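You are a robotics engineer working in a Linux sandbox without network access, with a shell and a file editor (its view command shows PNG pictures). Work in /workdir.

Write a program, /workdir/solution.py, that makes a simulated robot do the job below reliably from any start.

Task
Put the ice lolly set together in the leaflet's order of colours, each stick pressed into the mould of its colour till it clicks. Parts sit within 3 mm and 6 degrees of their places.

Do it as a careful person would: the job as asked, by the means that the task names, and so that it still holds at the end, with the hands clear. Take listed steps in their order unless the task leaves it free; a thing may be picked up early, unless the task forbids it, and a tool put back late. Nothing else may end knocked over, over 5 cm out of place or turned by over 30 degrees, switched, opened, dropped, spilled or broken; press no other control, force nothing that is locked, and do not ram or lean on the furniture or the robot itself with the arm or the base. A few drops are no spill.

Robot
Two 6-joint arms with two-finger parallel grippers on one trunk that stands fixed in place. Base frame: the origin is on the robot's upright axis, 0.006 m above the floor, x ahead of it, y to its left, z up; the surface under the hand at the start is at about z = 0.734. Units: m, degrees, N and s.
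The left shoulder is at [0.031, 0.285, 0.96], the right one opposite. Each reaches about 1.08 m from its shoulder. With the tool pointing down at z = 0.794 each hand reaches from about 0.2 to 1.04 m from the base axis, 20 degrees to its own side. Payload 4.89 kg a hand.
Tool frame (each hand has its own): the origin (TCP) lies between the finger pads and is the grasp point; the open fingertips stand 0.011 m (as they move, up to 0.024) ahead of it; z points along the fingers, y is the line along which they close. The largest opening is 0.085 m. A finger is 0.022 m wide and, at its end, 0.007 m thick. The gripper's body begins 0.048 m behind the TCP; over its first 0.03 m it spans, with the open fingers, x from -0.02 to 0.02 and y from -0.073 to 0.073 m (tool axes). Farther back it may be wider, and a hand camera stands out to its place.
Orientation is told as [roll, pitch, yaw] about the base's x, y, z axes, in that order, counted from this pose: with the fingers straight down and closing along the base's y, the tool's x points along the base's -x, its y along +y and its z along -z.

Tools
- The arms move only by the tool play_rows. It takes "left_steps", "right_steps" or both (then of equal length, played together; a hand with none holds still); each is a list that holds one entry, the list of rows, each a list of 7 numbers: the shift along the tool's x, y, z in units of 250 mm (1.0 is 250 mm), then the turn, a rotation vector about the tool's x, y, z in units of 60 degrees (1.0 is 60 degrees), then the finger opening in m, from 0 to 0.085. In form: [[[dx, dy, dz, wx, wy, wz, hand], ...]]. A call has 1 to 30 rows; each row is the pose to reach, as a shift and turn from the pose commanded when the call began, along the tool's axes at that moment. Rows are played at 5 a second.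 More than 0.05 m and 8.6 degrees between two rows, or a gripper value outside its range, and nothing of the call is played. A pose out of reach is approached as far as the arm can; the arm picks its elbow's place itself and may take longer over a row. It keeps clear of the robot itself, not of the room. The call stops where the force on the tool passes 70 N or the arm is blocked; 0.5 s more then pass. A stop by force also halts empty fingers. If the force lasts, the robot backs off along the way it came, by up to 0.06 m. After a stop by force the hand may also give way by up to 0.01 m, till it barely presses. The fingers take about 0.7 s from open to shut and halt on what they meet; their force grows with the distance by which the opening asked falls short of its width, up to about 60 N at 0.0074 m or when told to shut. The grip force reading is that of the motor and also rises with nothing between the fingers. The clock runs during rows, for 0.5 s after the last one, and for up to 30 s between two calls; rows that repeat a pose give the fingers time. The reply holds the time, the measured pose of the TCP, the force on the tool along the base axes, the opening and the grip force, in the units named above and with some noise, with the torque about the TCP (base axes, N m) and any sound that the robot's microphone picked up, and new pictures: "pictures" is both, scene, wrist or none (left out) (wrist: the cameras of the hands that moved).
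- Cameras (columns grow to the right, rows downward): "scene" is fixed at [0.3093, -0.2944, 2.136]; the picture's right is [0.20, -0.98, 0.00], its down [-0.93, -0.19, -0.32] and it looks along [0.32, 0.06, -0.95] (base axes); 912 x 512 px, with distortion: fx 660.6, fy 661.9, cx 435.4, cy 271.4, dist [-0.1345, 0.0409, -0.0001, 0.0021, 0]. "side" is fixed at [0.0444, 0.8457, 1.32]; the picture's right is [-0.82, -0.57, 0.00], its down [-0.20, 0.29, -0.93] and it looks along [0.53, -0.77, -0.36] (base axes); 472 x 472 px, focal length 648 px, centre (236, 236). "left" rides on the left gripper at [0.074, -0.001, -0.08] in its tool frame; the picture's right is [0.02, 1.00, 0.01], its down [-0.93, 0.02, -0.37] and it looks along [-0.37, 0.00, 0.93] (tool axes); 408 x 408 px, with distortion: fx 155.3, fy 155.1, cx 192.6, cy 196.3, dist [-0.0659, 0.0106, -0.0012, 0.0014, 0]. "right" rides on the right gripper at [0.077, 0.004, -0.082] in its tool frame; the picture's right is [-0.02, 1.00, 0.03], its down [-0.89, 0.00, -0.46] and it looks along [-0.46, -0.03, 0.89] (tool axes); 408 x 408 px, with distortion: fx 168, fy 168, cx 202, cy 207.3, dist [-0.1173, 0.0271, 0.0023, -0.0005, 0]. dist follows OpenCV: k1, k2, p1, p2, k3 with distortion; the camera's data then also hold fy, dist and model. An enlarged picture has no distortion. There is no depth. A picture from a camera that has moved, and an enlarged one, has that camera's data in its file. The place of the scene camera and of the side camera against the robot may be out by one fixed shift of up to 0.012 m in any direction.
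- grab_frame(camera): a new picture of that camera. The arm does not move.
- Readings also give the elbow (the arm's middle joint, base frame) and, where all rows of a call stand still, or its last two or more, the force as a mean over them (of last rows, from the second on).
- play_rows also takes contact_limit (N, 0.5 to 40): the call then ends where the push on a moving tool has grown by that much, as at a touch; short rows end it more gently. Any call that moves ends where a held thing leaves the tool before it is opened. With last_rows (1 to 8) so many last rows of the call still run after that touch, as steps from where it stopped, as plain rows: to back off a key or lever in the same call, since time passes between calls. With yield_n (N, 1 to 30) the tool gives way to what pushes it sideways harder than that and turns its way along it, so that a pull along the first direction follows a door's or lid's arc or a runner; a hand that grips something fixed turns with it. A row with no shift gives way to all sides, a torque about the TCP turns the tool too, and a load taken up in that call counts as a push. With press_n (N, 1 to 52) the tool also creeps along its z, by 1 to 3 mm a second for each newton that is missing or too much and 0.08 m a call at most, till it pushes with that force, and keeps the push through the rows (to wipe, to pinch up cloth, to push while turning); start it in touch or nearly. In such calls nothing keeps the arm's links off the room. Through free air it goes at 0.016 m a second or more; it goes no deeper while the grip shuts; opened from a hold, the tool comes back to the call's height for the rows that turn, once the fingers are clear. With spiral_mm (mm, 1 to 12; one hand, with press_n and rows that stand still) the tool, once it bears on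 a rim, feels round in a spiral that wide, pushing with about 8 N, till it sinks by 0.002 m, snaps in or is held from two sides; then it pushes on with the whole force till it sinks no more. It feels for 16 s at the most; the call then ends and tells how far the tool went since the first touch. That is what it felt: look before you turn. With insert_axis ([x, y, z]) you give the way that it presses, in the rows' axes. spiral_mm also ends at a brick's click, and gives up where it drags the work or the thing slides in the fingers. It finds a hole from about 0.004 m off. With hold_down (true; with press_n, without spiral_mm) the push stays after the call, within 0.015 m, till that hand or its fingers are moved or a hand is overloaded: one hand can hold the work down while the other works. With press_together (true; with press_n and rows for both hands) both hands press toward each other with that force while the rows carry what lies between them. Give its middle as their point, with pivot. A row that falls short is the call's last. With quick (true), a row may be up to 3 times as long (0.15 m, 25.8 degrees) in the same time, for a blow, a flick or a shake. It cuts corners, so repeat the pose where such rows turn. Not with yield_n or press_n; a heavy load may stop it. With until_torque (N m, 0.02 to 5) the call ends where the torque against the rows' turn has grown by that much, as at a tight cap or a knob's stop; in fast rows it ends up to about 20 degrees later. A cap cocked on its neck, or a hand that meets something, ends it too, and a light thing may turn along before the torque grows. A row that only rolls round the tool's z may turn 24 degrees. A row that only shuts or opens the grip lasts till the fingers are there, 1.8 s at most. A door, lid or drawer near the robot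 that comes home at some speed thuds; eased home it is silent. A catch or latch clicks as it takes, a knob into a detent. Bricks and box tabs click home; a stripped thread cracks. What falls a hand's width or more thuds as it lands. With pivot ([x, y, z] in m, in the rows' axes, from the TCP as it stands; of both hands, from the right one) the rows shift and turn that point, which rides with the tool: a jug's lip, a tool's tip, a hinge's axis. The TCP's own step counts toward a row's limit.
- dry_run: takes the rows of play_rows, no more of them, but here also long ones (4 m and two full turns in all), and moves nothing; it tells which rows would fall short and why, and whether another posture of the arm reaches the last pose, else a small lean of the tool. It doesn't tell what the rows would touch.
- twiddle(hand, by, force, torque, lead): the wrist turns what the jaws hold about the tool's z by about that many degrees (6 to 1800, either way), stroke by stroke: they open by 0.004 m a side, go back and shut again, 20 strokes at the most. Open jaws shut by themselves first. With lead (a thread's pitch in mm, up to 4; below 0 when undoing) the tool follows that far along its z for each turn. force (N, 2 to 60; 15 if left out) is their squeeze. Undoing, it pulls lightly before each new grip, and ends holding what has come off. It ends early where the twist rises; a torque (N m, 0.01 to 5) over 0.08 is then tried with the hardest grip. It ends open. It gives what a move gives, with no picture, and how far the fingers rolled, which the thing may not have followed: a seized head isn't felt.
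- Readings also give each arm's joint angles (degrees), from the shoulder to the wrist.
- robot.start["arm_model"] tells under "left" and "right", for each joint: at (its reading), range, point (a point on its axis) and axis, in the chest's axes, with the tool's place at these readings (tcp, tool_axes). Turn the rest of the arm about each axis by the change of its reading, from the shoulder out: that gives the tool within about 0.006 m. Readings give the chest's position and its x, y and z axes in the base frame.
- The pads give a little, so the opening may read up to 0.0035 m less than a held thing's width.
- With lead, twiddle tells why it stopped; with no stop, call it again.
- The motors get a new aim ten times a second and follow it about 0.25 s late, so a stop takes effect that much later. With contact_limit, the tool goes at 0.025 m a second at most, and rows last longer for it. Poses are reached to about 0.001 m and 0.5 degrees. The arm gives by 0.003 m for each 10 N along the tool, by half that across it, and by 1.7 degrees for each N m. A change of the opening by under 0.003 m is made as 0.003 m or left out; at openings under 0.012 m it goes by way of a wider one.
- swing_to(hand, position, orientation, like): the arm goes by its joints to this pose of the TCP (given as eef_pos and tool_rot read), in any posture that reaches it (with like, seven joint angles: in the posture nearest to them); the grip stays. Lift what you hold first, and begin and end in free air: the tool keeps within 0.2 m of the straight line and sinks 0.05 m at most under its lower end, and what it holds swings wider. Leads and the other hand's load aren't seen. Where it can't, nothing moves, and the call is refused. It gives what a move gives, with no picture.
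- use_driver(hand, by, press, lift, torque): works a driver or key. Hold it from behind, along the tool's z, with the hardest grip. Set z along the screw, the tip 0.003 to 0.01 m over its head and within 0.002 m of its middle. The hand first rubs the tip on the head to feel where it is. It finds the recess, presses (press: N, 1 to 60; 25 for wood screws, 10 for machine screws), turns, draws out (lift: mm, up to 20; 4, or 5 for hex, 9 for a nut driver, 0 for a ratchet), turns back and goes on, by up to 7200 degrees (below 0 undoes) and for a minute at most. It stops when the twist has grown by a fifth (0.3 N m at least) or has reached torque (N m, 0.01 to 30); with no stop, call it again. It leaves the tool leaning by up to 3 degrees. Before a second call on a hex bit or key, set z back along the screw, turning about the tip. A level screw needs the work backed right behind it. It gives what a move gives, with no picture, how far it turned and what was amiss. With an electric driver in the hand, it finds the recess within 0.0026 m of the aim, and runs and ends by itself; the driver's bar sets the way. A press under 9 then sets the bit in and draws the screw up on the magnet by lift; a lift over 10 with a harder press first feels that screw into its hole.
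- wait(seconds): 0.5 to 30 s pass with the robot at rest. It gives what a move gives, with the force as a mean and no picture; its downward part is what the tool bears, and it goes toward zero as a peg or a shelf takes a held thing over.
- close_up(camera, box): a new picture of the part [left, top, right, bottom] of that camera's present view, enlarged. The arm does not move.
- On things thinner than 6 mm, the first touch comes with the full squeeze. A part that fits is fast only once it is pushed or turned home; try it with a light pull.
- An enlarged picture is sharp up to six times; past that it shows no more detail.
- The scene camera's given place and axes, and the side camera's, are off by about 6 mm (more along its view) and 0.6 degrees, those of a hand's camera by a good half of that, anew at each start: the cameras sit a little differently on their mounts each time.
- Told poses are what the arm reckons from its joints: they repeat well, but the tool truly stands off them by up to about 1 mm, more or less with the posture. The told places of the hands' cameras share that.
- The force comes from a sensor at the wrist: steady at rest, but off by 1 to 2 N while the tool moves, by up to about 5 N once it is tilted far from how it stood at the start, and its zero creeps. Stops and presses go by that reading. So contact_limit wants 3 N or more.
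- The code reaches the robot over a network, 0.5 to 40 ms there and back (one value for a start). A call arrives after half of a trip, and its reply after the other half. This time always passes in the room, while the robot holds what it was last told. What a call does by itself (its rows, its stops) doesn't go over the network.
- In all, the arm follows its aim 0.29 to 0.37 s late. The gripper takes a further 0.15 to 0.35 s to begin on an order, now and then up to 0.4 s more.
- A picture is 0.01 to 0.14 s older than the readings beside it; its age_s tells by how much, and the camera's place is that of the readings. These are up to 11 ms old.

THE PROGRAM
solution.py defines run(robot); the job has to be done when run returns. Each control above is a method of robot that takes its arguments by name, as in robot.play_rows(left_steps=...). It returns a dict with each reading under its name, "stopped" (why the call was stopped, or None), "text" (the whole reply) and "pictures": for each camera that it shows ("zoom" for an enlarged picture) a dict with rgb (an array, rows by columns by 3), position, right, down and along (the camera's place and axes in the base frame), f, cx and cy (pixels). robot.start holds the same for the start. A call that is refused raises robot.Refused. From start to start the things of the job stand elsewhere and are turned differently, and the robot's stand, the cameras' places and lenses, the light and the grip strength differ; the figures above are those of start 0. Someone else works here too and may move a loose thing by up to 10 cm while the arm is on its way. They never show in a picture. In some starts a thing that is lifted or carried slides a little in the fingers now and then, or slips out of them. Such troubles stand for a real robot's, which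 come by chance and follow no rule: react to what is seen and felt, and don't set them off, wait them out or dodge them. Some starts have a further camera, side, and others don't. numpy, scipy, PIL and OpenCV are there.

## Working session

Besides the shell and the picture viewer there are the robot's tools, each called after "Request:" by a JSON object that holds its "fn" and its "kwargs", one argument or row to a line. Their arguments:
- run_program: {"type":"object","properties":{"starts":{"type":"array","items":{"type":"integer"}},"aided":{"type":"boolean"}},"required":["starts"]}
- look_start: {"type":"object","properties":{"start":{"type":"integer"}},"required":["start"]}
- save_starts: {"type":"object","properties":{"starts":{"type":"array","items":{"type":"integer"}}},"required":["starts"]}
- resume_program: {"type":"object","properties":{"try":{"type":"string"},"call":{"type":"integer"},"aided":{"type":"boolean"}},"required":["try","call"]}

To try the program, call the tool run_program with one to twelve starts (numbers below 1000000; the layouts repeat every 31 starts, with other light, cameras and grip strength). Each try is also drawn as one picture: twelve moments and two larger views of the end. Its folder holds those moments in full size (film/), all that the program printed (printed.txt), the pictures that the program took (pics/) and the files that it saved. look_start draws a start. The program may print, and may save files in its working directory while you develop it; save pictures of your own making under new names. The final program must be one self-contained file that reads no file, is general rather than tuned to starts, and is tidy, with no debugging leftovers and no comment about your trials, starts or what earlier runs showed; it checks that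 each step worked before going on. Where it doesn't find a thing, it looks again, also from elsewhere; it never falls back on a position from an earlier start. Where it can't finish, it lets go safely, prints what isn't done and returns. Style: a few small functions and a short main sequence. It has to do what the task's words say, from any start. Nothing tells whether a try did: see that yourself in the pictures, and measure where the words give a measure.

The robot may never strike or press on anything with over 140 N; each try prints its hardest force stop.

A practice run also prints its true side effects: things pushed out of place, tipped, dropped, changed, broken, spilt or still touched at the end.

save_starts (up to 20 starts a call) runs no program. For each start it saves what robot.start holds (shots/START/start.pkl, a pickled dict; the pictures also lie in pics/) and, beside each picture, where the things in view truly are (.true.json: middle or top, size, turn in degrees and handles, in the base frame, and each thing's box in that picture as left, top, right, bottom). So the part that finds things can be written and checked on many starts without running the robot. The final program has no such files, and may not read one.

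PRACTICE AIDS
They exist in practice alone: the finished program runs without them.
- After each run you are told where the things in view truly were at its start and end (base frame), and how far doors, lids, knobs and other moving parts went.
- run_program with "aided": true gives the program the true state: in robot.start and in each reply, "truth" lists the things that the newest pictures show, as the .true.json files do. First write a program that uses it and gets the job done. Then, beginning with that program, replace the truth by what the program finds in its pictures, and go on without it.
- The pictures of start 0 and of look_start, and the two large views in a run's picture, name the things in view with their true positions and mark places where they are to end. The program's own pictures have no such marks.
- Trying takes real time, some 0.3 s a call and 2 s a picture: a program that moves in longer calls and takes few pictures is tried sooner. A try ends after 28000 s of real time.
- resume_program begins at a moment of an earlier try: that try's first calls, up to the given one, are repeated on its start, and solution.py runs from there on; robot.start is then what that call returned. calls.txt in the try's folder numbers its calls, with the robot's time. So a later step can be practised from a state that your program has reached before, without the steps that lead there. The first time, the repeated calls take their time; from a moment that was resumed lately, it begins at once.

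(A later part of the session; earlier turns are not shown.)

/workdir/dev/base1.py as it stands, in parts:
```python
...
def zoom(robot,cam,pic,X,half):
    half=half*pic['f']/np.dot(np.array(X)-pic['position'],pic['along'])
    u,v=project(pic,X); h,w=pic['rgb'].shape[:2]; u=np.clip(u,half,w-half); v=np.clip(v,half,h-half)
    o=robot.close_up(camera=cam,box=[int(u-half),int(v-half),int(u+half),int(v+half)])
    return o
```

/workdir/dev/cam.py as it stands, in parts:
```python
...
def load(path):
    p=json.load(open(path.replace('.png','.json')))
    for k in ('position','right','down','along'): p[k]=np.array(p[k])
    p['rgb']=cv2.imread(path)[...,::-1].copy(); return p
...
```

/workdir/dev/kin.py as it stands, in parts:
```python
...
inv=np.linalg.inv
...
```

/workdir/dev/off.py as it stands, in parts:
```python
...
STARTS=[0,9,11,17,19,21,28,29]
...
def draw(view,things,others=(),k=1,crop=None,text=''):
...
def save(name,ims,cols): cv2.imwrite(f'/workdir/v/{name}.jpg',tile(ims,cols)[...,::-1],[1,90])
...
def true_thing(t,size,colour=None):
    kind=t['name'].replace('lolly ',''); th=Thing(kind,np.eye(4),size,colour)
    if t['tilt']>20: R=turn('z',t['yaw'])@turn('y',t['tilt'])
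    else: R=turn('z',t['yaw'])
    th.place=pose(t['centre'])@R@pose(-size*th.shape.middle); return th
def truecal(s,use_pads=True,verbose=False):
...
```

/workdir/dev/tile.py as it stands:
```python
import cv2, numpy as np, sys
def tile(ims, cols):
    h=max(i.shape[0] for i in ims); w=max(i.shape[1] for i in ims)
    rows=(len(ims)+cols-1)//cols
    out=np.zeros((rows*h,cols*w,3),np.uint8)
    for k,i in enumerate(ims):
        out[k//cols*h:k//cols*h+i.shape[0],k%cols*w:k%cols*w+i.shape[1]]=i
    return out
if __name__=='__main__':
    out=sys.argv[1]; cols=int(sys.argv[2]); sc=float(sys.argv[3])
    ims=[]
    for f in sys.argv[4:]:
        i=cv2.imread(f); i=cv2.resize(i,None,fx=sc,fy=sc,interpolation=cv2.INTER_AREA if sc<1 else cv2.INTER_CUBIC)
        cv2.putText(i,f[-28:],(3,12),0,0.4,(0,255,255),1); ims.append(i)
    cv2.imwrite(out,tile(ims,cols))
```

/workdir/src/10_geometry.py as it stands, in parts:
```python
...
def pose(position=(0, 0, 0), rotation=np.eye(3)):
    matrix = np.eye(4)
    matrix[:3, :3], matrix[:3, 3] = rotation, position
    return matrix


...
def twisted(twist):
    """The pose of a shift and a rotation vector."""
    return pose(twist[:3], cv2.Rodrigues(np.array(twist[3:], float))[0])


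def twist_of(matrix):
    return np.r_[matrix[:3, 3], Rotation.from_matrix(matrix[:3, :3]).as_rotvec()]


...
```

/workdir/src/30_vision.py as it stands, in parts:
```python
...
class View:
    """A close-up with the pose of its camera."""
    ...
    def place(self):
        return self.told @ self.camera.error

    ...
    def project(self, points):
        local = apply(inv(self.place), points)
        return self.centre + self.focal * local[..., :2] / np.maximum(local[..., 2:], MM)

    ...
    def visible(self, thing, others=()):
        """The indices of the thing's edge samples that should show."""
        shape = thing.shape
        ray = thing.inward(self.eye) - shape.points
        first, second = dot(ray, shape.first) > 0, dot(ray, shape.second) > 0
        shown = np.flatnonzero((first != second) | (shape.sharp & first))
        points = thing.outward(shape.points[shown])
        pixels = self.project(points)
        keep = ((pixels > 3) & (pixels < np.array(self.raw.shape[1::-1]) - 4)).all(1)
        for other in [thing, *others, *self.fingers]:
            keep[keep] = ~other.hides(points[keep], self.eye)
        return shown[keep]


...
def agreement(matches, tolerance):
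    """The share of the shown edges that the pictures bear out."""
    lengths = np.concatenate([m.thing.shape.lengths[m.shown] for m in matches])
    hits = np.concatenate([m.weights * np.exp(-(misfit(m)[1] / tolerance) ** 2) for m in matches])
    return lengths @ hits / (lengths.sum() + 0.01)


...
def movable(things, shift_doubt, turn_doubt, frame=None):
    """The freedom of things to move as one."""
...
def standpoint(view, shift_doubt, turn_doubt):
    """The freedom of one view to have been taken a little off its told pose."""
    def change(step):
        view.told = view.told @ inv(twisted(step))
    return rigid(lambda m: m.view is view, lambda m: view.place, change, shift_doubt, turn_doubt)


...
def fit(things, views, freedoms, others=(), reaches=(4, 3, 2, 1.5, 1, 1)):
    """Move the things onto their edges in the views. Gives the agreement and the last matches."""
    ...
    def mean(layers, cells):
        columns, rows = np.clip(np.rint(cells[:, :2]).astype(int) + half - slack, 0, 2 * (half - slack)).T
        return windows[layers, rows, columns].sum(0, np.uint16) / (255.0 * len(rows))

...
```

View /workdir/v/a.jpg

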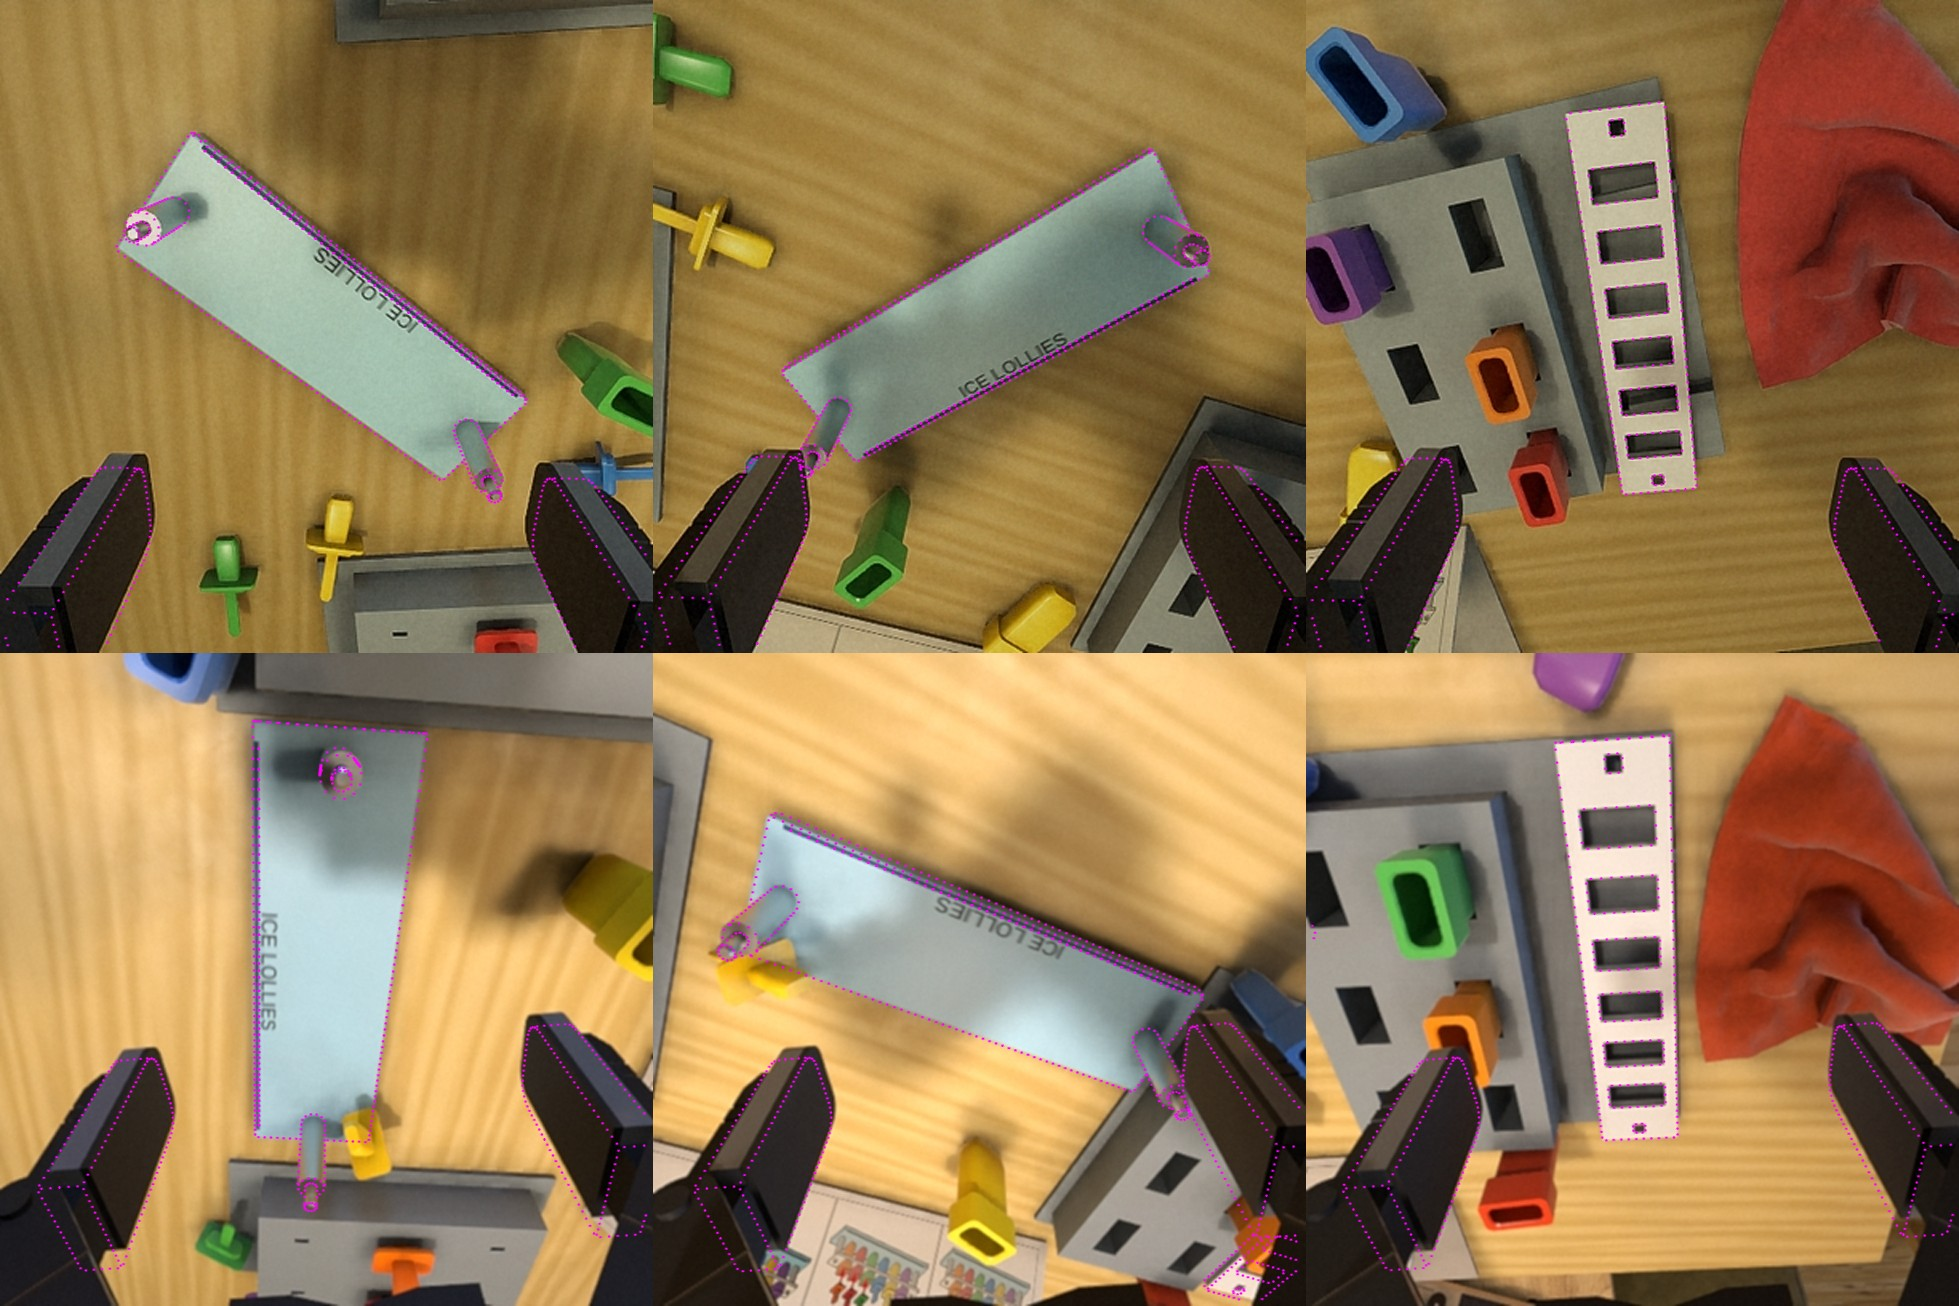

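```bash
cd /workdir && cat >> dev/off.py <<'E'
def tune(build,P,cost,steps=(1,.5,.25),fixed=()):
    best=cost(build(**P)); print('start',best)
    for st in steps:
        for rep in range(2):
            for k in P:
                if k in fixed: continue
                for sg in (1,-1):
                    moved=False
                    while True:
                        Q=dict(P); Q[k]=round(P[k]+sg*st,3)
                        try: c=cost(build(**Q))
                        except Exception as e: break
                        if c>best+1e-4: best,P,moved=c,Q,True
                        else: break
                    if moved: break
        print(st,round(best,4),P,flush=True)
    return P
E
cat > /tmp/a.py <<'E'
exec(open('dev/off.py').read())
S=[];PP=[]
for s in STARTS:
    D,cams,stand,rack,V,P,M=truecal(s,False)
    S+=[(v,stand) for v in V if len(v.visible(stand))>150]; PP+=P
def bs(h,pr,pt,ir,it,sy,L,W,px):
    return Shape([block(L,W,0,h)]+[block(2*pr,2*pr,h,pt,pr,x) for x in(-px,px)]+[block(2*ir,2*ir,pt,it,ir,x) for x in (-px,px)],[[(-135,sy,h),(135,sy,h)]],5)
def cost(S,doubt,reaches,tol):
    def f(shape):
        o=[]
        for v,t in S:
            t=t.at(t.place); t.shape=shape
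            sc,m=fit([t],[v],[movable([t],*doubt)],reaches=reaches); o.append(agreement(m,tol))
        return np.mean(o)
    return f
def bp(g,t,L,w,w1,d1,w2,d2,dz):
    tip=fingertip(.0852)/MM+dz
    out=[(s*x,tip-z) for s in(-1,1) for x,z in((w1,0),(w2,d1),(w,d2),(w,L))]
    return Shape([[(x,s*(g/2+y),z) for x,z in out for y in(0,t)] for s in(-1,1)],spacing=1.5)
if sys.argv[1]=='s': tune(bs,dict(h=9,pr=9,pt=72,ir=4,it=87,sy=-42,L=290,W=90,px=127),cost(S,(5,.3),(3,2,1.5,1),.0006),fixed='L',steps=(1,.5))
else:
    P=tune(bp,dict(g=85.2,t=7.5,L=37.5,w=11,w1=7,d1=2,w2=10,d2=8,dz=0),cost(PP,(5,.3),(4,3,2,1.5,1,.7),.0004),fixed=['dz','g'])
    ims=[]
    for v,t in PP[::7]:
        t=t.at(t.place); t.shape=bp(**P); fit([t],[v],[movable([t],5,.3)],reaches=(4,3,2,1.5,1,.7)); v.raw=v.raw**.6; ims.append(draw(v,[t],k=2)[408:])
    save('a',ims,2)
E
rm -f v/*.jpg; export OMP_NUM_THREADS=1; (python3 /tmp/a.py s | tail -3 > /tmp/o1 &  python3 /tmp/a.py p | tail -4 ; wait; cat /tmp/o1)
```

```text
start 0.5114160111880273
1 0.723 {'g': 85.2, 't': 6.5, 'L': 37.5, 'w': 11, 'w1': 7, 'd1': 2, 'w2': 10, 'd2': 4, 'dz': 0}
0.5 0.7231 {'g': 85.2, 't': 6.5, 'L': 37.5, 'w': 11, 'w1': 7.5, 'd1': 2, 'w2': 10, 'd2': 4, 'dz': 0}
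0.25 0.7262 {'g': 85.2, 't': 6.5, 'L': 37.5, 'w': 11, 'w1': 7.25, 'd1': 2, 'w2': 9.75, 'd2': 4, 'dz': 0}
start 0.6146292566588603
1 0.6223 {'h': 9, 'pr': 9, 'pt': 68, 'ir': 4, 'it': 87, 'sy': -42, 'L': 290, 'W': 90, 'px': 127}
0.5 0.6741 {'h': 13.5, 'pr': 9, 'pt': 72.0, 'ir': 4, 'it': 86.0, 'sy': -42, 'L': 290, 'W': 89.0, 'px': 127.5}
```

View /workdir/v/a.jpg

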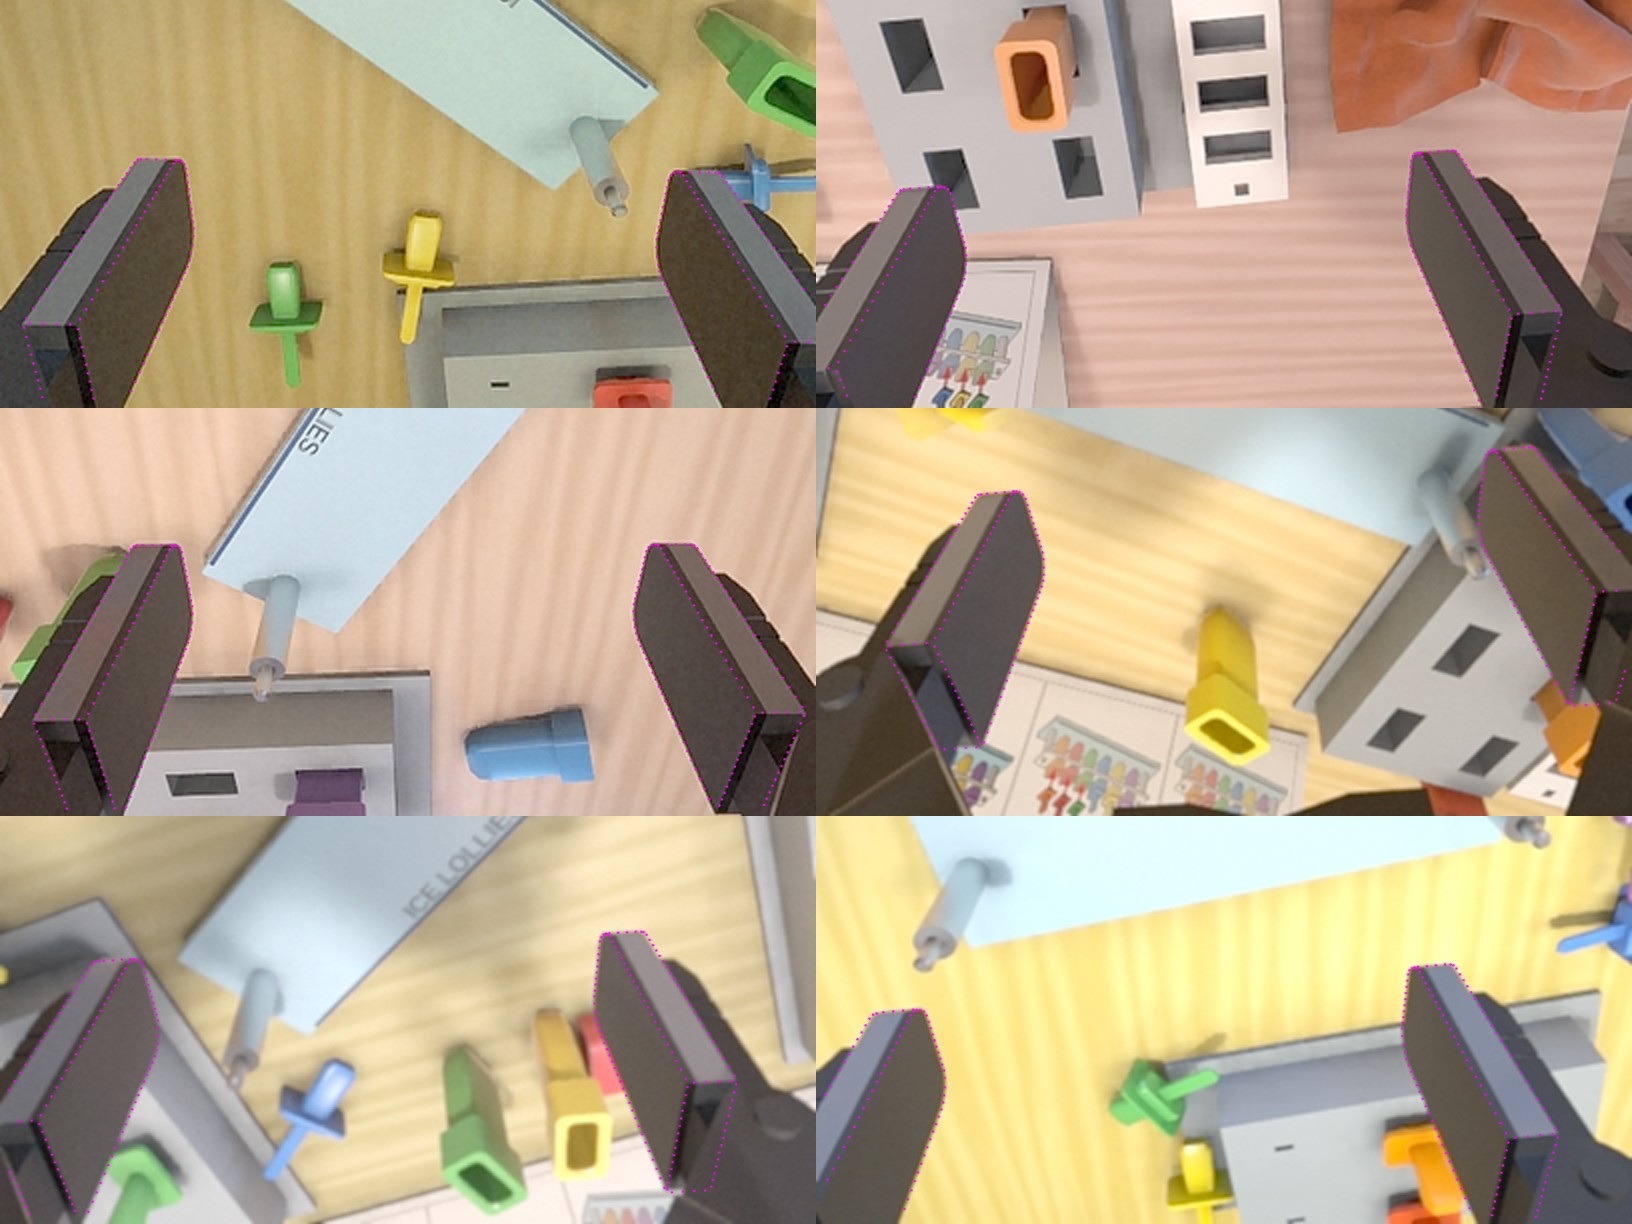

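```bash
cd /workdir && rm -f v/*.jpg; python3 - <<'E'
import glob,json
for r in ('005','006','008'):
  for f in sorted(glob.glob(f'runs/{r}_start12/pics/*zoom.json')):
    p=json.load(open(f)); print(f[5:8],f[-13:-10],[round(x,2) for x in p['position']],round(p['f']),end=' | ')
E
python3 dev/tile.py v/a.jpg 7 0.5 $(ls runs/005_start12/pics/*zoom.png | head -28)
```

```text
005 004 [0.54, 0.02, 1.82] 1061 | 005 005 [0.54, 0.02, 1.82] 3095 | 005 006 [0.54, 0.02, 1.82] 1645 | 005 007 [0.54, 0.02, 1.82] 1571 | 005 008 [0.32, 0.8, 1.07] 1181 | 005 009 [0.54, 0.02, 1.82] 1526 | 005 010 [0.32, 0.8, 1.07] 1181 | 005 011 [0.54, 0.02, 1.82] 4063 | 005 012 [0.32, 0.8, 1.07] 2699 | 005 013 [0.54, 0.02, 1.82] 4068 | 005 014 [0.32, 0.8, 1.07] 2699 | 005 015 [0.54, 0.02, 1.82] 3996 | 005 016 [0.32, 0.8, 1.07] 2699 | 005 017 [0.54, 0.02, 1.82] 3966 | 005 018 [0.32, 0.8, 1.07] 2699 | 005 019 [0.54, 0.02, 1.82] 4032 | 005 020 [0.32, 0.8, 1.07] 2699 | 005 022 [0.67, 0.2, 0.98] 381 | 005 023 [0.67, 0.2, 0.98] 151 | 008 011 [0.32, 0.8, 1.07] 1340 | 008 016 [0.32, 0.8, 1.07] 1340 | 008 035 [0.32, 0.8, 1.07] 1340 | 008 045 [0.32, 0.8, 1.07] 3779 | 008 060 [0.32, 0.8, 1.07] 3779 | 008 065 [0.32, 0.8, 1.07] 3779 | 
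```

View /workdir/v/a.jpg

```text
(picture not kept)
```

```bash
cd /workdir && python3 - <<'E'
s=open('/tmp/a.py').read()
s=s.replace("def bs(h,pr,pt,ir,it,sy,L,W,px):","def bs(h,pr,pt,ir,it,sy,L,W,px,b,c):").replace("[block(L,W,0,h)]","[block(L,W,b,h-b)+block(L-2*b,W-2*b,0,h)]").replace("[block(2*ir,2*ir,pt,it,ir,x) for","[block(2*ir,2*ir,pt,it-c,ir,x)+ring(2*(ir-c),2*(ir-c),it,ir-c,x) for")
s=s.replace("dict(h=9,pr=9,pt=72,ir=4,it=87,","dict(b=1,c=1.5,h=12,pr=9,pt=72,ir=4,it=88,").replace("steps=(1,.5)","steps=(.5,.25)")
s=s.replace("def bp(g,t,","def bp(e,g,t,").replace("for y in(0,t)] for s in(-1,1)]","for y in ys] for s in(-1,1) for ys in((0,e),(e,t))]").replace("dict(g=85.2,t=7.5,L=37.5,w=11,w1=7,d1=2,w2=10,d2=8,dz=0)","dict(e=1,g=85.2,t=7.5,L=37.5,w=11,w1=7,d1=1.5,w2=9.75,d2=4,dz=0)").replace("fixed=['dz','g']","fixed=['dz','g'],steps=(.5,.25)")
open('/tmp/a.py','w').write(s)
E
rm -f v/*.jpg; export OMP_NUM_THREADS=1; (python3 /tmp/a.py s | tail -3 > /tmp/o1 &  python3 /tmp/a.py p | tail -3 ; wait; cat /tmp/o1)
```

```text
start 0.5911829752845088
0.5 0.7805 {'e': 1.5, 'g': 85.2, 't': 6.5, 'L': 37.5, 'w': 11, 'w1': 7.0, 'd1': 1.0, 'w2': 9.25, 'd2': 3.5, 'dz': 0}
0.25 0.7887 {'e': 1.5, 'g': 85.2, 't': 6.5, 'L': 37.0, 'w': 11, 'w1': 7.0, 'd1': 1.0, 'w2': 9.25, 'd2': 3.5, 'dz': 0}
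start 0.627450544648599
0.5 0.7367 {'b': 0.5, 'c': 1.5, 'h': 14.0, 'pr': 9, 'pt': 72.5, 'ir': 4, 'it': 88.5, 'sy': -41.5, 'L': 290, 'W': 89.0, 'px': 127.5}
0.25 0.7385 {'b': 0.5, 'c': 1.5, 'h': 13.75, 'pr': 9, 'pt': 72.0, 'ir': 4, 'it': 88.5, 'sy': -41.5, 'L': 290, 'W': 89.0, 'px': 127.5}
```

```bash
cd /workdir && python3 - <<'E'
p='src/20_shapes.py'; s=open(p).read()
a=s.index('    "stand": Shape'); b=s.index('    "rack": Shape')
s=s[:a]+'''    "stand": Shape([block(289, 88.5, 0, 14)]
                   + [block(18, 18, 14, POST_TOP, 9, x) for x in (-PIN_X, PIN_X)]
                   + [block(8, 8, POST_TOP, PIN_TOP - 1.5, 4, x) + ring(5, 5, PIN_TOP, 2.5, x)
                      for x in (-PIN_X, PIN_X)],
                   [[(-135, -41.4, 14), (135, -41.4, 14)]], 5),
'''+s[b:]
a=s.index('    outline = [(x, tip'); b=s.index('class Thing')
s=s[:a]+'''    outline = [(side * x, tip - z) for side in (-1, 1) for x, z in ((7, 0), (9.25, 1), (11, 3.5), (11, 37))]
    return [[(x, side * (opening / 2 + y), z) for x, z in outline for y in layer]
            for side in (-1, 1) for layer in ((0, 1.5), (1.5, 6.5))]


'''+s[b:]
open(p,'w').write(s)
E
cat > /tmp/b.py <<'E'
exec(open('dev/off.py').read())
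O=[]
for s in STARTS:
    D,cams,stand,rack,V,P,M=truecal(s,False)
    for pv,p in P:
        q=p.at(p.place); sc,m=fit([q],[pv],[movable([q],5,.01)],reaches=(4,3,2,1.5,1,.7)); O.append(twist_of(inv(p.place)@q.place)[:3]*1000)
    print(np.array(O[-len(P):]).T.round(1).tolist())
print(np.mean(O,0),np.std(O,0))
for s in STARTS: truecal(s,True)
E
python3 /tmp/b.py
```

```text
0 agree 0.77 size 0.9517 0.9517 stand [-0.81  0.12 -3.81] rack [-1.31  0.83 -3.46] [-0.91 -1.33 -2.05 -0.17 -0.22 -0.18] [-4.41 -1.51 -0.05 -0.22  0.17  0.09]
[[0.5, 0.3, 0.4, 0.3, 0.3], [-0.0, -0.2, 0.2, -0.4, -0.5], [2.5, 2.0, 2.4, 0.3, 4.1]]
9 agree 0.76 size 0.9690 0.9680 stand [ 0.4   0.06 -1.13] rack [ 0.42  0.59 -0.27] [ 1.79  0.74  1.32 -0.04 -0.04  0.03] [-4.7  -1.08 -2.04 -0.23 -0.09  0.16]
[[0.4, 0.3, 0.4, -0.1, -0.2], [1.1, 1.4, 1.3, -0.1, -0.4], [0.6, 0.7, 0.8, 1.1, 0.9]]
11 agree 0.76 size 1.0379 1.0365 stand [0.   0.12 1.08] rack [0.55 0.4  0.39] [-0.28  2.7  -2.83 -0.06  0.06 -0.08] [ 0.62 -2.64  2.8   0.56  0.33  0.22]
[[0.9, 0.9, 0.8, -1.1, -1.0], [0.3, 0.3, 0.2, -0.5, -0.6], [0.5, 0.3, 0.5, -2.0, -2.2]]
17 agree 0.77 size 0.9828 0.9828 stand [ 0.39  0.62 -0.11] rack [ 0.11 -0.02  1.17] [ 1.78  2.1   3.28  0.04 -0.31  0.07] [-2.88 -1.95 -3.64 -0.15  0.2  -0.37]
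[[-0.0, -0.1, -0.1, -1.1, -1.6], [1.1, 0.9, 0.9, 0.8, 0.8], [-1.2, -1.6, -1.4, 0.6, 0.2]]
19 agree 0.70 size 1.0483 1.0481 stand [-0.21 -0.87 -0.73] rack [-0.19 -1.01  0.02] [ 2.82  1.36 -2.92 -0.33  0.25 -0.23] [-4.17 -0.89  2.77  0.18 -0.07 -0.16]
[[1.4, 1.5, 1.4, -0.4, -0.2], [0.5, 0.4, 0.8, -1.4, -1.5], [0.6, 0.4, 0.4, 0.2, 0.3]]
21 agree 0.76 size 1.0483 1.0508 stand [ 0.24 -0.12 -3.22] rack [ 0.25 -0.55 -2.56] [-0.57  0.41  0.09 -0.25 -0.38 -0.03] [ 1.12 -2.17 -1.6  -0.06 -0.13  0.33]
[[-0.2, -0.1, -0.2, 0.1, 0.1], [0.4, 0.4, 0.2, 0.4, -0.2], [2.7, 2.4, 2.5, 3.7, 3.7]]
28 agree 0.74 size 1.0483 1.0508 stand [ 0.21 -0.22  1.54] rack [-0.76  0.85  3.43] [ 4.13 -0.91  2.59 -0.23  0.18  0.29] [-2.4   2.16 -1.47 -0.08  0.07  0.14]
[[1.2, 0.9, 1.0, 0.6, 0.4], [0.9, 0.8, 0.6, 0.3, -0.2], [-4.6, -4.7, -4.6, -1.6, -2.1]]
29 agree 0.81 size 1.0172 1.0142 stand [-0.16 -0.2   0.26] rack [-0.36 -1.3   1.81] [ 3.49 -1.96 -0.73 -0.11  0.33 -0.13] [-1.41 -2.18 -0.22 -0.02 -0.25  0.01]
[[0.2, 0.3, 0.4, -0.7, -0.7], [0.3, 0.4, 0.3, -0.1, -0.2], [-0.1, -0.1, -0.3, 0.6, 0.3]]
[0.18 0.25 0.22] [0.7  0.64 2.06]
0 agree 0.78 size 0.9517 0.9502 stand [-0.67  0.1   0.24] rack [-0.72  0.51 -0.38] [-0.84 -0.12 -4.13 -0.23 -0.23 -0.09] [-3.88  0.74 -3.66 -0.2   0.08  0.15]
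9 agree 0.75 size 0.9690 0.9669 stand [0.35 0.04 0.11] rack [0.31 0.19 0.82] [0.2  1.5  0.72 0.01 0.2  0.09] [-4.14 -0.65 -2.74 -0.24 -0.18  0.12]
11 agree 0.77 size 1.0379 1.0371 stand [0.17 0.06 0.24] rack [0.54 0.44 0.14] [-0.79  4.04 -2.98  0.15  0.16 -0.07] [ 1.27 -5.06  4.28  0.25  0.23  0.15]
17 agree 0.78 size 0.9828 0.9823 stand [ 0.38  0.26 -0.28] rack [ 0.08 -0.34  0.34] [ 0.65  1.13  4.51 -0.07 -0.18  0.08] [-3.67 -3.18 -4.45 -0.32  0.28 -0.34]
19 agree 0.72 size 1.0483 1.0455 stand [-0.26 -0.87  0.42] rack [-0.15 -1.46  0.55] [ 2.34  3.31 -2.79 -0.1   0.29 -0.22] [-2.27 -1.04  2.47  0.09 -0.34 -0.25]
21 agree 0.76 size 1.0483 1.0499 stand [ 0.24 -0.01  0.09] rack [ 0.16 -0.73  0.47] [-1.22  1.32 -2.21 -0.34 -0.32 -0.03] [ 1.14 -0.37 -4.83 -0.02 -0.11  0.34]
28 agree 0.72 size 1.0483 1.0481 stand [ 0.31 -0.23 -1.59] rack [-0.45  0.09 -0.31] [ 3.17 -2.29  6.94 -0.22  0.26  0.35] [-2.18  1.8   0.64 -0.03  0.    0.14]
29 agree 0.78 size 1.0172 1.0143 stand [-0.23 -0.26  0.35] rack [-0.32 -1.35  1.73] [ 3.04 -1.61 -0.57 -0.06  0.39 -0.12] [-1.26 -2.73 -0.79 -0.09 -0.26  0.02]
```

```bash
cd /workdir && cat > /tmp/a.py <<'E'
exec(open('dev/off.py').read())
kind=sys.argv[1]; S=[]
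for s in STARTS:
    D,cams,stand,rack,V,P,M=truecal(s,True)
    for d in D['views']:
        if d['tag']=='look' and kind in d['t']['name']:
            e=[e for e in D['views'] if e['tag']=='part' and e['t']==d['t']][0]
            vs=[View(cams[d['cam']],d['pic']),View(cams['scene'],e['pic'])]
            t=true_thing(d['t'],stand.size); T0=t.middle
            sc,m=fit([t],vs,[movable([t],3,5),standpoint(vs[1],1.5,0)])
            if sc>.45 and d['t']['tilt'] in(0,1,86,104): S.append((vs,t))
print(len(S))
def bm(w0,d0,r0,z1,w1,d1,r1,z2,w2,d2,r2,zc,wc,dc,rc,wm,dm,rm,top):
    return Shape([ring(w0,d0,0,r0)+ring(w1,d1,z1,r1)+block(w2,d2,z2,zc,r2),block(wc,dc,zc,top,rc)],[ring(wm,dm,top,rm)])
def bk(wt,dt,zt,wb,db,zp,wp,dp,rp,c,zg,zh,wg,dg,rg,w0,d0,r0,z1,w1,d1,r1,w2,d2,r2,top):
    return Shape([ring(wt,dt,0)+block(wb,db,zt,zp),ring(wp-2*c,dp-2*c,zp,rp-c/2)+block(wp,dp,zp+c,zg,rp),block(wg,dg,zg,zh,rg),ring(w0,d0,zh,r0)+ring(w1,d1,z1,r1)+ring(w2,d2,top,r2)])
def cost(shape):
    o=[]
    for vs,t in S:
        for v in vs:
            u=t.at(t.place); u.shape=shape
            sc,m=fit([u],[v],[movable([u],.7,1)],reaches=(1.5,1)); o.append(agreement(m,.0004)+agreement(m,.001))
    return np.mean(o)/2
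if kind=='mould': b=bm; P=tune(bm,dict(w0=12,d0=25,r0=3,z1=5,w1=18,d1=36,r1=4,z2=16,w2=20,d2=40,r2=5,zc=62,wc=27,dc=47,rc=4.5,wm=15,dm=35,rm=4,top=84),cost,fixed=['top'])
else: b=bk; P=tune(bk,dict(wt=2,dt=6,zt=4,wb=3.6,db=10,zp=44,wp=14.3,dp=34,rp=4,c=1.5,zg=51,zh=54,wg=27,dg=47,rg=4.5,w0=10,d0=18,r0=3,z1=87,w1=11.5,d1=21,r1=3.5,w2=8,d2=16,r2=2.5,top=91),cost)
ims=[]
for vs,t in S[:16:2]:
    t.shape=b(**P); sc,m=fit([t],vs,[movable([t],3,5),standpoint(vs[1],1.5,0)],reaches=(2,1,1))
    ims+=[draw(vs[0],[t],k=1.6,crop=480,text='%.2f'%sc)]
save(kind,ims,4)
E
rm -f v/*.jpg; export OMP_NUM_THREADS=1; (python3 /tmp/a.py mould | tail -5 > /tmp/o1 &  python3 /tmp/a.py stick | tail -5 ; wait; cat /tmp/o1); python3 dev/tile.py v/a.jpg 1 1 v/mould.jpg v/stick.jpg
```

```text
23
start 0.7616686596882228
1 0.8068 {'wt': 0, 'dt': 7, 'zt': 3, 'wb': 0.6, 'db': 10, 'zp': 44, 'wp': 14.3, 'dp': 34, 'rp': 4, 'c': 1.5, 'zg': 51, 'zh': 54, 'wg': 27, 'dg': 47, 'rg': 4.5, 'w0': 9, 'd0': 18, 'r0': 3, 'z1': 86, 'w1': 11.5, 'd1': 21, 'r1': 3.5, 'w2': 8, 'd2': 16, 'r2': 3.5, 'top': 90}
0.5 0.8138 {'wt': 0, 'dt': 6.5, 'zt': 2.0, 'wb': 0.6, 'db': 10.5, 'zp': 44, 'wp': 14.3, 'dp': 34, 'rp': 4.5, 'c': 1.5, 'zg': 51, 'zh': 54, 'wg': 27, 'dg': 47, 'rg': 4.5, 'w0': 9.5, 'd0': 18, 'r0': 3.5, 'z1': 85.5, 'w1': 11.5, 'd1': 21, 'r1': 3.5, 'w2': 8, 'd2': 16, 'r2': 3.0, 'top': 90}
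0.25 0.8245 {'wt': 0, 'dt': 6.0, 'zt': 2.0, 'wb': 0.35, 'db': 10.25, 'zp': 44, 'wp': 14.05, 'dp': 34.25, 'rp': 4.5, 'c': 1.5, 'zg': 51, 'zh': 54, 'wg': 27.25, 'dg': 47, 'rg': 5.0, 'w0': 9.75, 'd0': 18, 'r0': 3.5, 'z1': 85.5, 'w1': 11.5, 'd1': 21, 'r1': 3.5, 'w2': 8.25, 'd2': 16, 'r2': 3.0, 'top': 90}
26
start 0.7637878455579534
1 0.7839 {'w0': 12, 'd0': 24, 'r0': 3, 'z1': 5, 'w1': 18, 'd1': 35, 'r1': 4, 'z2': 16, 'w2': 20, 'd2': 40, 'r2': 5, 'zc': 62, 'wc': 27, 'dc': 47, 'rc': 4.5, 'wm': 16, 'dm': 35, 'rm': 4, 'top': 84}
0.5 0.7932 {'w0': 12.5, 'd0': 24, 'r0': 3, 'z1': 5, 'w1': 18, 'd1': 35, 'r1': 4, 'z2': 16, 'w2': 20, 'd2': 40, 'r2': 5, 'zc': 62, 'wc': 27, 'dc': 47, 'rc': 5.0, 'wm': 16, 'dm': 35.5, 'rm': 4.5, 'top': 84}
0.25 0.7977 {'w0': 12.5, 'd0': 24, 'r0': 3, 'z1': 4.75, 'w1': 17.75, 'd1': 35, 'r1': 4.25, 'z2': 16, 'w2': 20, 'd2': 39.75, 'r2': 5, 'zc': 62, 'wc': 27, 'dc': 47, 'rc': 4.75, 'wm': 15.75, 'dm': 35.75, 'rm': 4.5, 'top': 84}
```

View /workdir/v/a.jpg

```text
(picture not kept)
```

```bash
cd /workdir && python3 - <<'E'
p='src/20_shapes.py'; s=open(p).read()
a=s.index('    "mould": Shape'); b=s.index('    "mould board"')
s=s[:a]+'''    "mould": Shape([ring(12.5, 24, 0, 3) + ring(18, 35, 5, 4) + block(20, 40, 16, COLLAR, 5),
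                    block(27, 47, COLLAR, MOULD_TOP, 5)], [ring(15, 35, MOULD_TOP - 1.5, 4.5)]),
    "stick": Shape([ring(2, 6, 0, 0.8) + block(3.6, 10, 3, 44, 1.5),
                    ring(11.2, 31.2, 44, 3.7) + block(14.2, 34.2, 45.5, GUARD, 4.5),
                    block(27, 47, GUARD, 54, 5),
                    ring(9.7, 18, 54, 3.5) + ring(11.5, 21, 85.5, 3.5) + ring(8.2, 16, STICK_TOP, 3)],
                   [ring(8.2, 16, STICK_TOP, 3)]),
'''+s[b:]
s=s.replace("62, 84, 51, 91","62, 84, 51, 90")
s=s.replace('''        self.sharp = dot(self.first, self.second) < 0.6
''','''        self.sharp = dot(self.first, self.second) < 0.6
        self.probes = self.points + 1.5 * MM * self.first * (dot(self.first, self.second) == -1)[:, None]
''')
open(p,'w').write(s)
p='src/30_vision.py'; s=open(p).read()
s=s.replace("points = thing.outward(shape.points[shown])\n        pixels = self.project(points)","points = thing.outward(shape.probes[shown])\n        pixels = self.project(points)")
open(p,'w').write(s)
E
cat > /tmp/b.py <<'E'
exec(open('dev/off.py').read())
import io,contextlib
for s in STARTS:
    with contextlib.redirect_stdout(io.StringIO()): D,cams,stand,rack,V,P,M=truecal(s,True)
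    for d in D['views']:
        if d['tag']=='look' and d['t']['tilt'] in(0,1,86,104):
            e=[e for e in D['views'] if e['tag']=='part' and e['t']==d['t']][0]
            vs=[View(cams[d['cam']],d['pic']),View(cams['scene'],e['pic'])]
            t0=true_thing(d['t'],stand.size); out=[]
            for use in (vs[:1],vs[1:],vs):
                t=t0.at(pose(t0.middle)@twisted(np.random.randn(6)*[.001,.001,.002,.04,.04,.04])@pose(-t0.middle)@t0.place)
                sc,m=fit([t],use,[movable([t],4,8),standpoint(vs[1],1. if len(use)>1 else 0,0)])
                out.append(np.r_[sc,(t.middle-t0.middle)*1000,twist_of(t.place@inv(t0.place))[3:]*57])
            globals().setdefault('O',{}).setdefault((t.kind,d['t']['tilt']>20),[]).append(out)
for k,o in O.items():
    o=np.array(o); o=o[o[:,2,0]>.55]; print(k,len(o)); print(np.c_[o.mean(0),o.std(0)])
E
python3 /tmp/b.py
```

```text
('mould', True) 2
[[ 0.8   0.38 -0.12 -0.34  0.45  0.6  -0.03  0.06  0.06  0.22  0.29  0.52  1.49  0.19]
 [ 0.69 -0.    0.49 -2.18  0.24  0.67 -0.91  0.07  0.17  0.45  2.73  0.27  0.09  1.15]
 [ 0.85  0.52 -0.05 -0.18  0.09  1.18 -0.11  0.02  0.3   0.24  0.3   0.11  0.8   0.21]]
('mould', False) 19
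[[ 0.72  0.04 -0.13  0.2  -0.09 -0.62 -0.01  0.14  0.7   0.68  1.9   0.97  0.92  0.33]
 [ 0.75 -0.02 -0.22  0.66  0.08 -0.35  0.26  0.13  0.78  0.66  1.4   1.43  0.52  1.03]
 [ 0.78  0.11  0.09  0.7   0.08 -0.25 -0.07  0.05  0.46  0.56  0.97  0.35  0.26  0.27]]
('stick', True) 15
[[ 0.81  0.23  0.17  0.33  0.78  0.46  0.48  0.09  0.54  0.89  0.78  1.86  0.78  0.76]
 [ 0.87 -0.26  0.25  0.62 -0.4  -0.02  0.06  0.07  0.71  0.65  1.27  1.58  0.47  0.32]
 [ 0.82 -0.02  0.46  0.83  0.32  0.12  0.2   0.1   0.64  0.6   0.9   1.24  0.51  0.55]]
('stick', False) 8
[[ 0.84 -0.12  0.    1.47  0.13  0.18  0.48  0.07  0.62  0.75  1.55  0.43  0.85  0.65]
 [ 0.85  0.   -0.04  0.98  0.16  0.23 -0.02  0.06  0.8   0.57  1.8   0.4   0.67  0.24]
 [ 0.87  0.    0.01  1.61  0.16 -0.05  0.11  0.03  0.53  0.69  0.74  0.38  0.14  0.24]]
```

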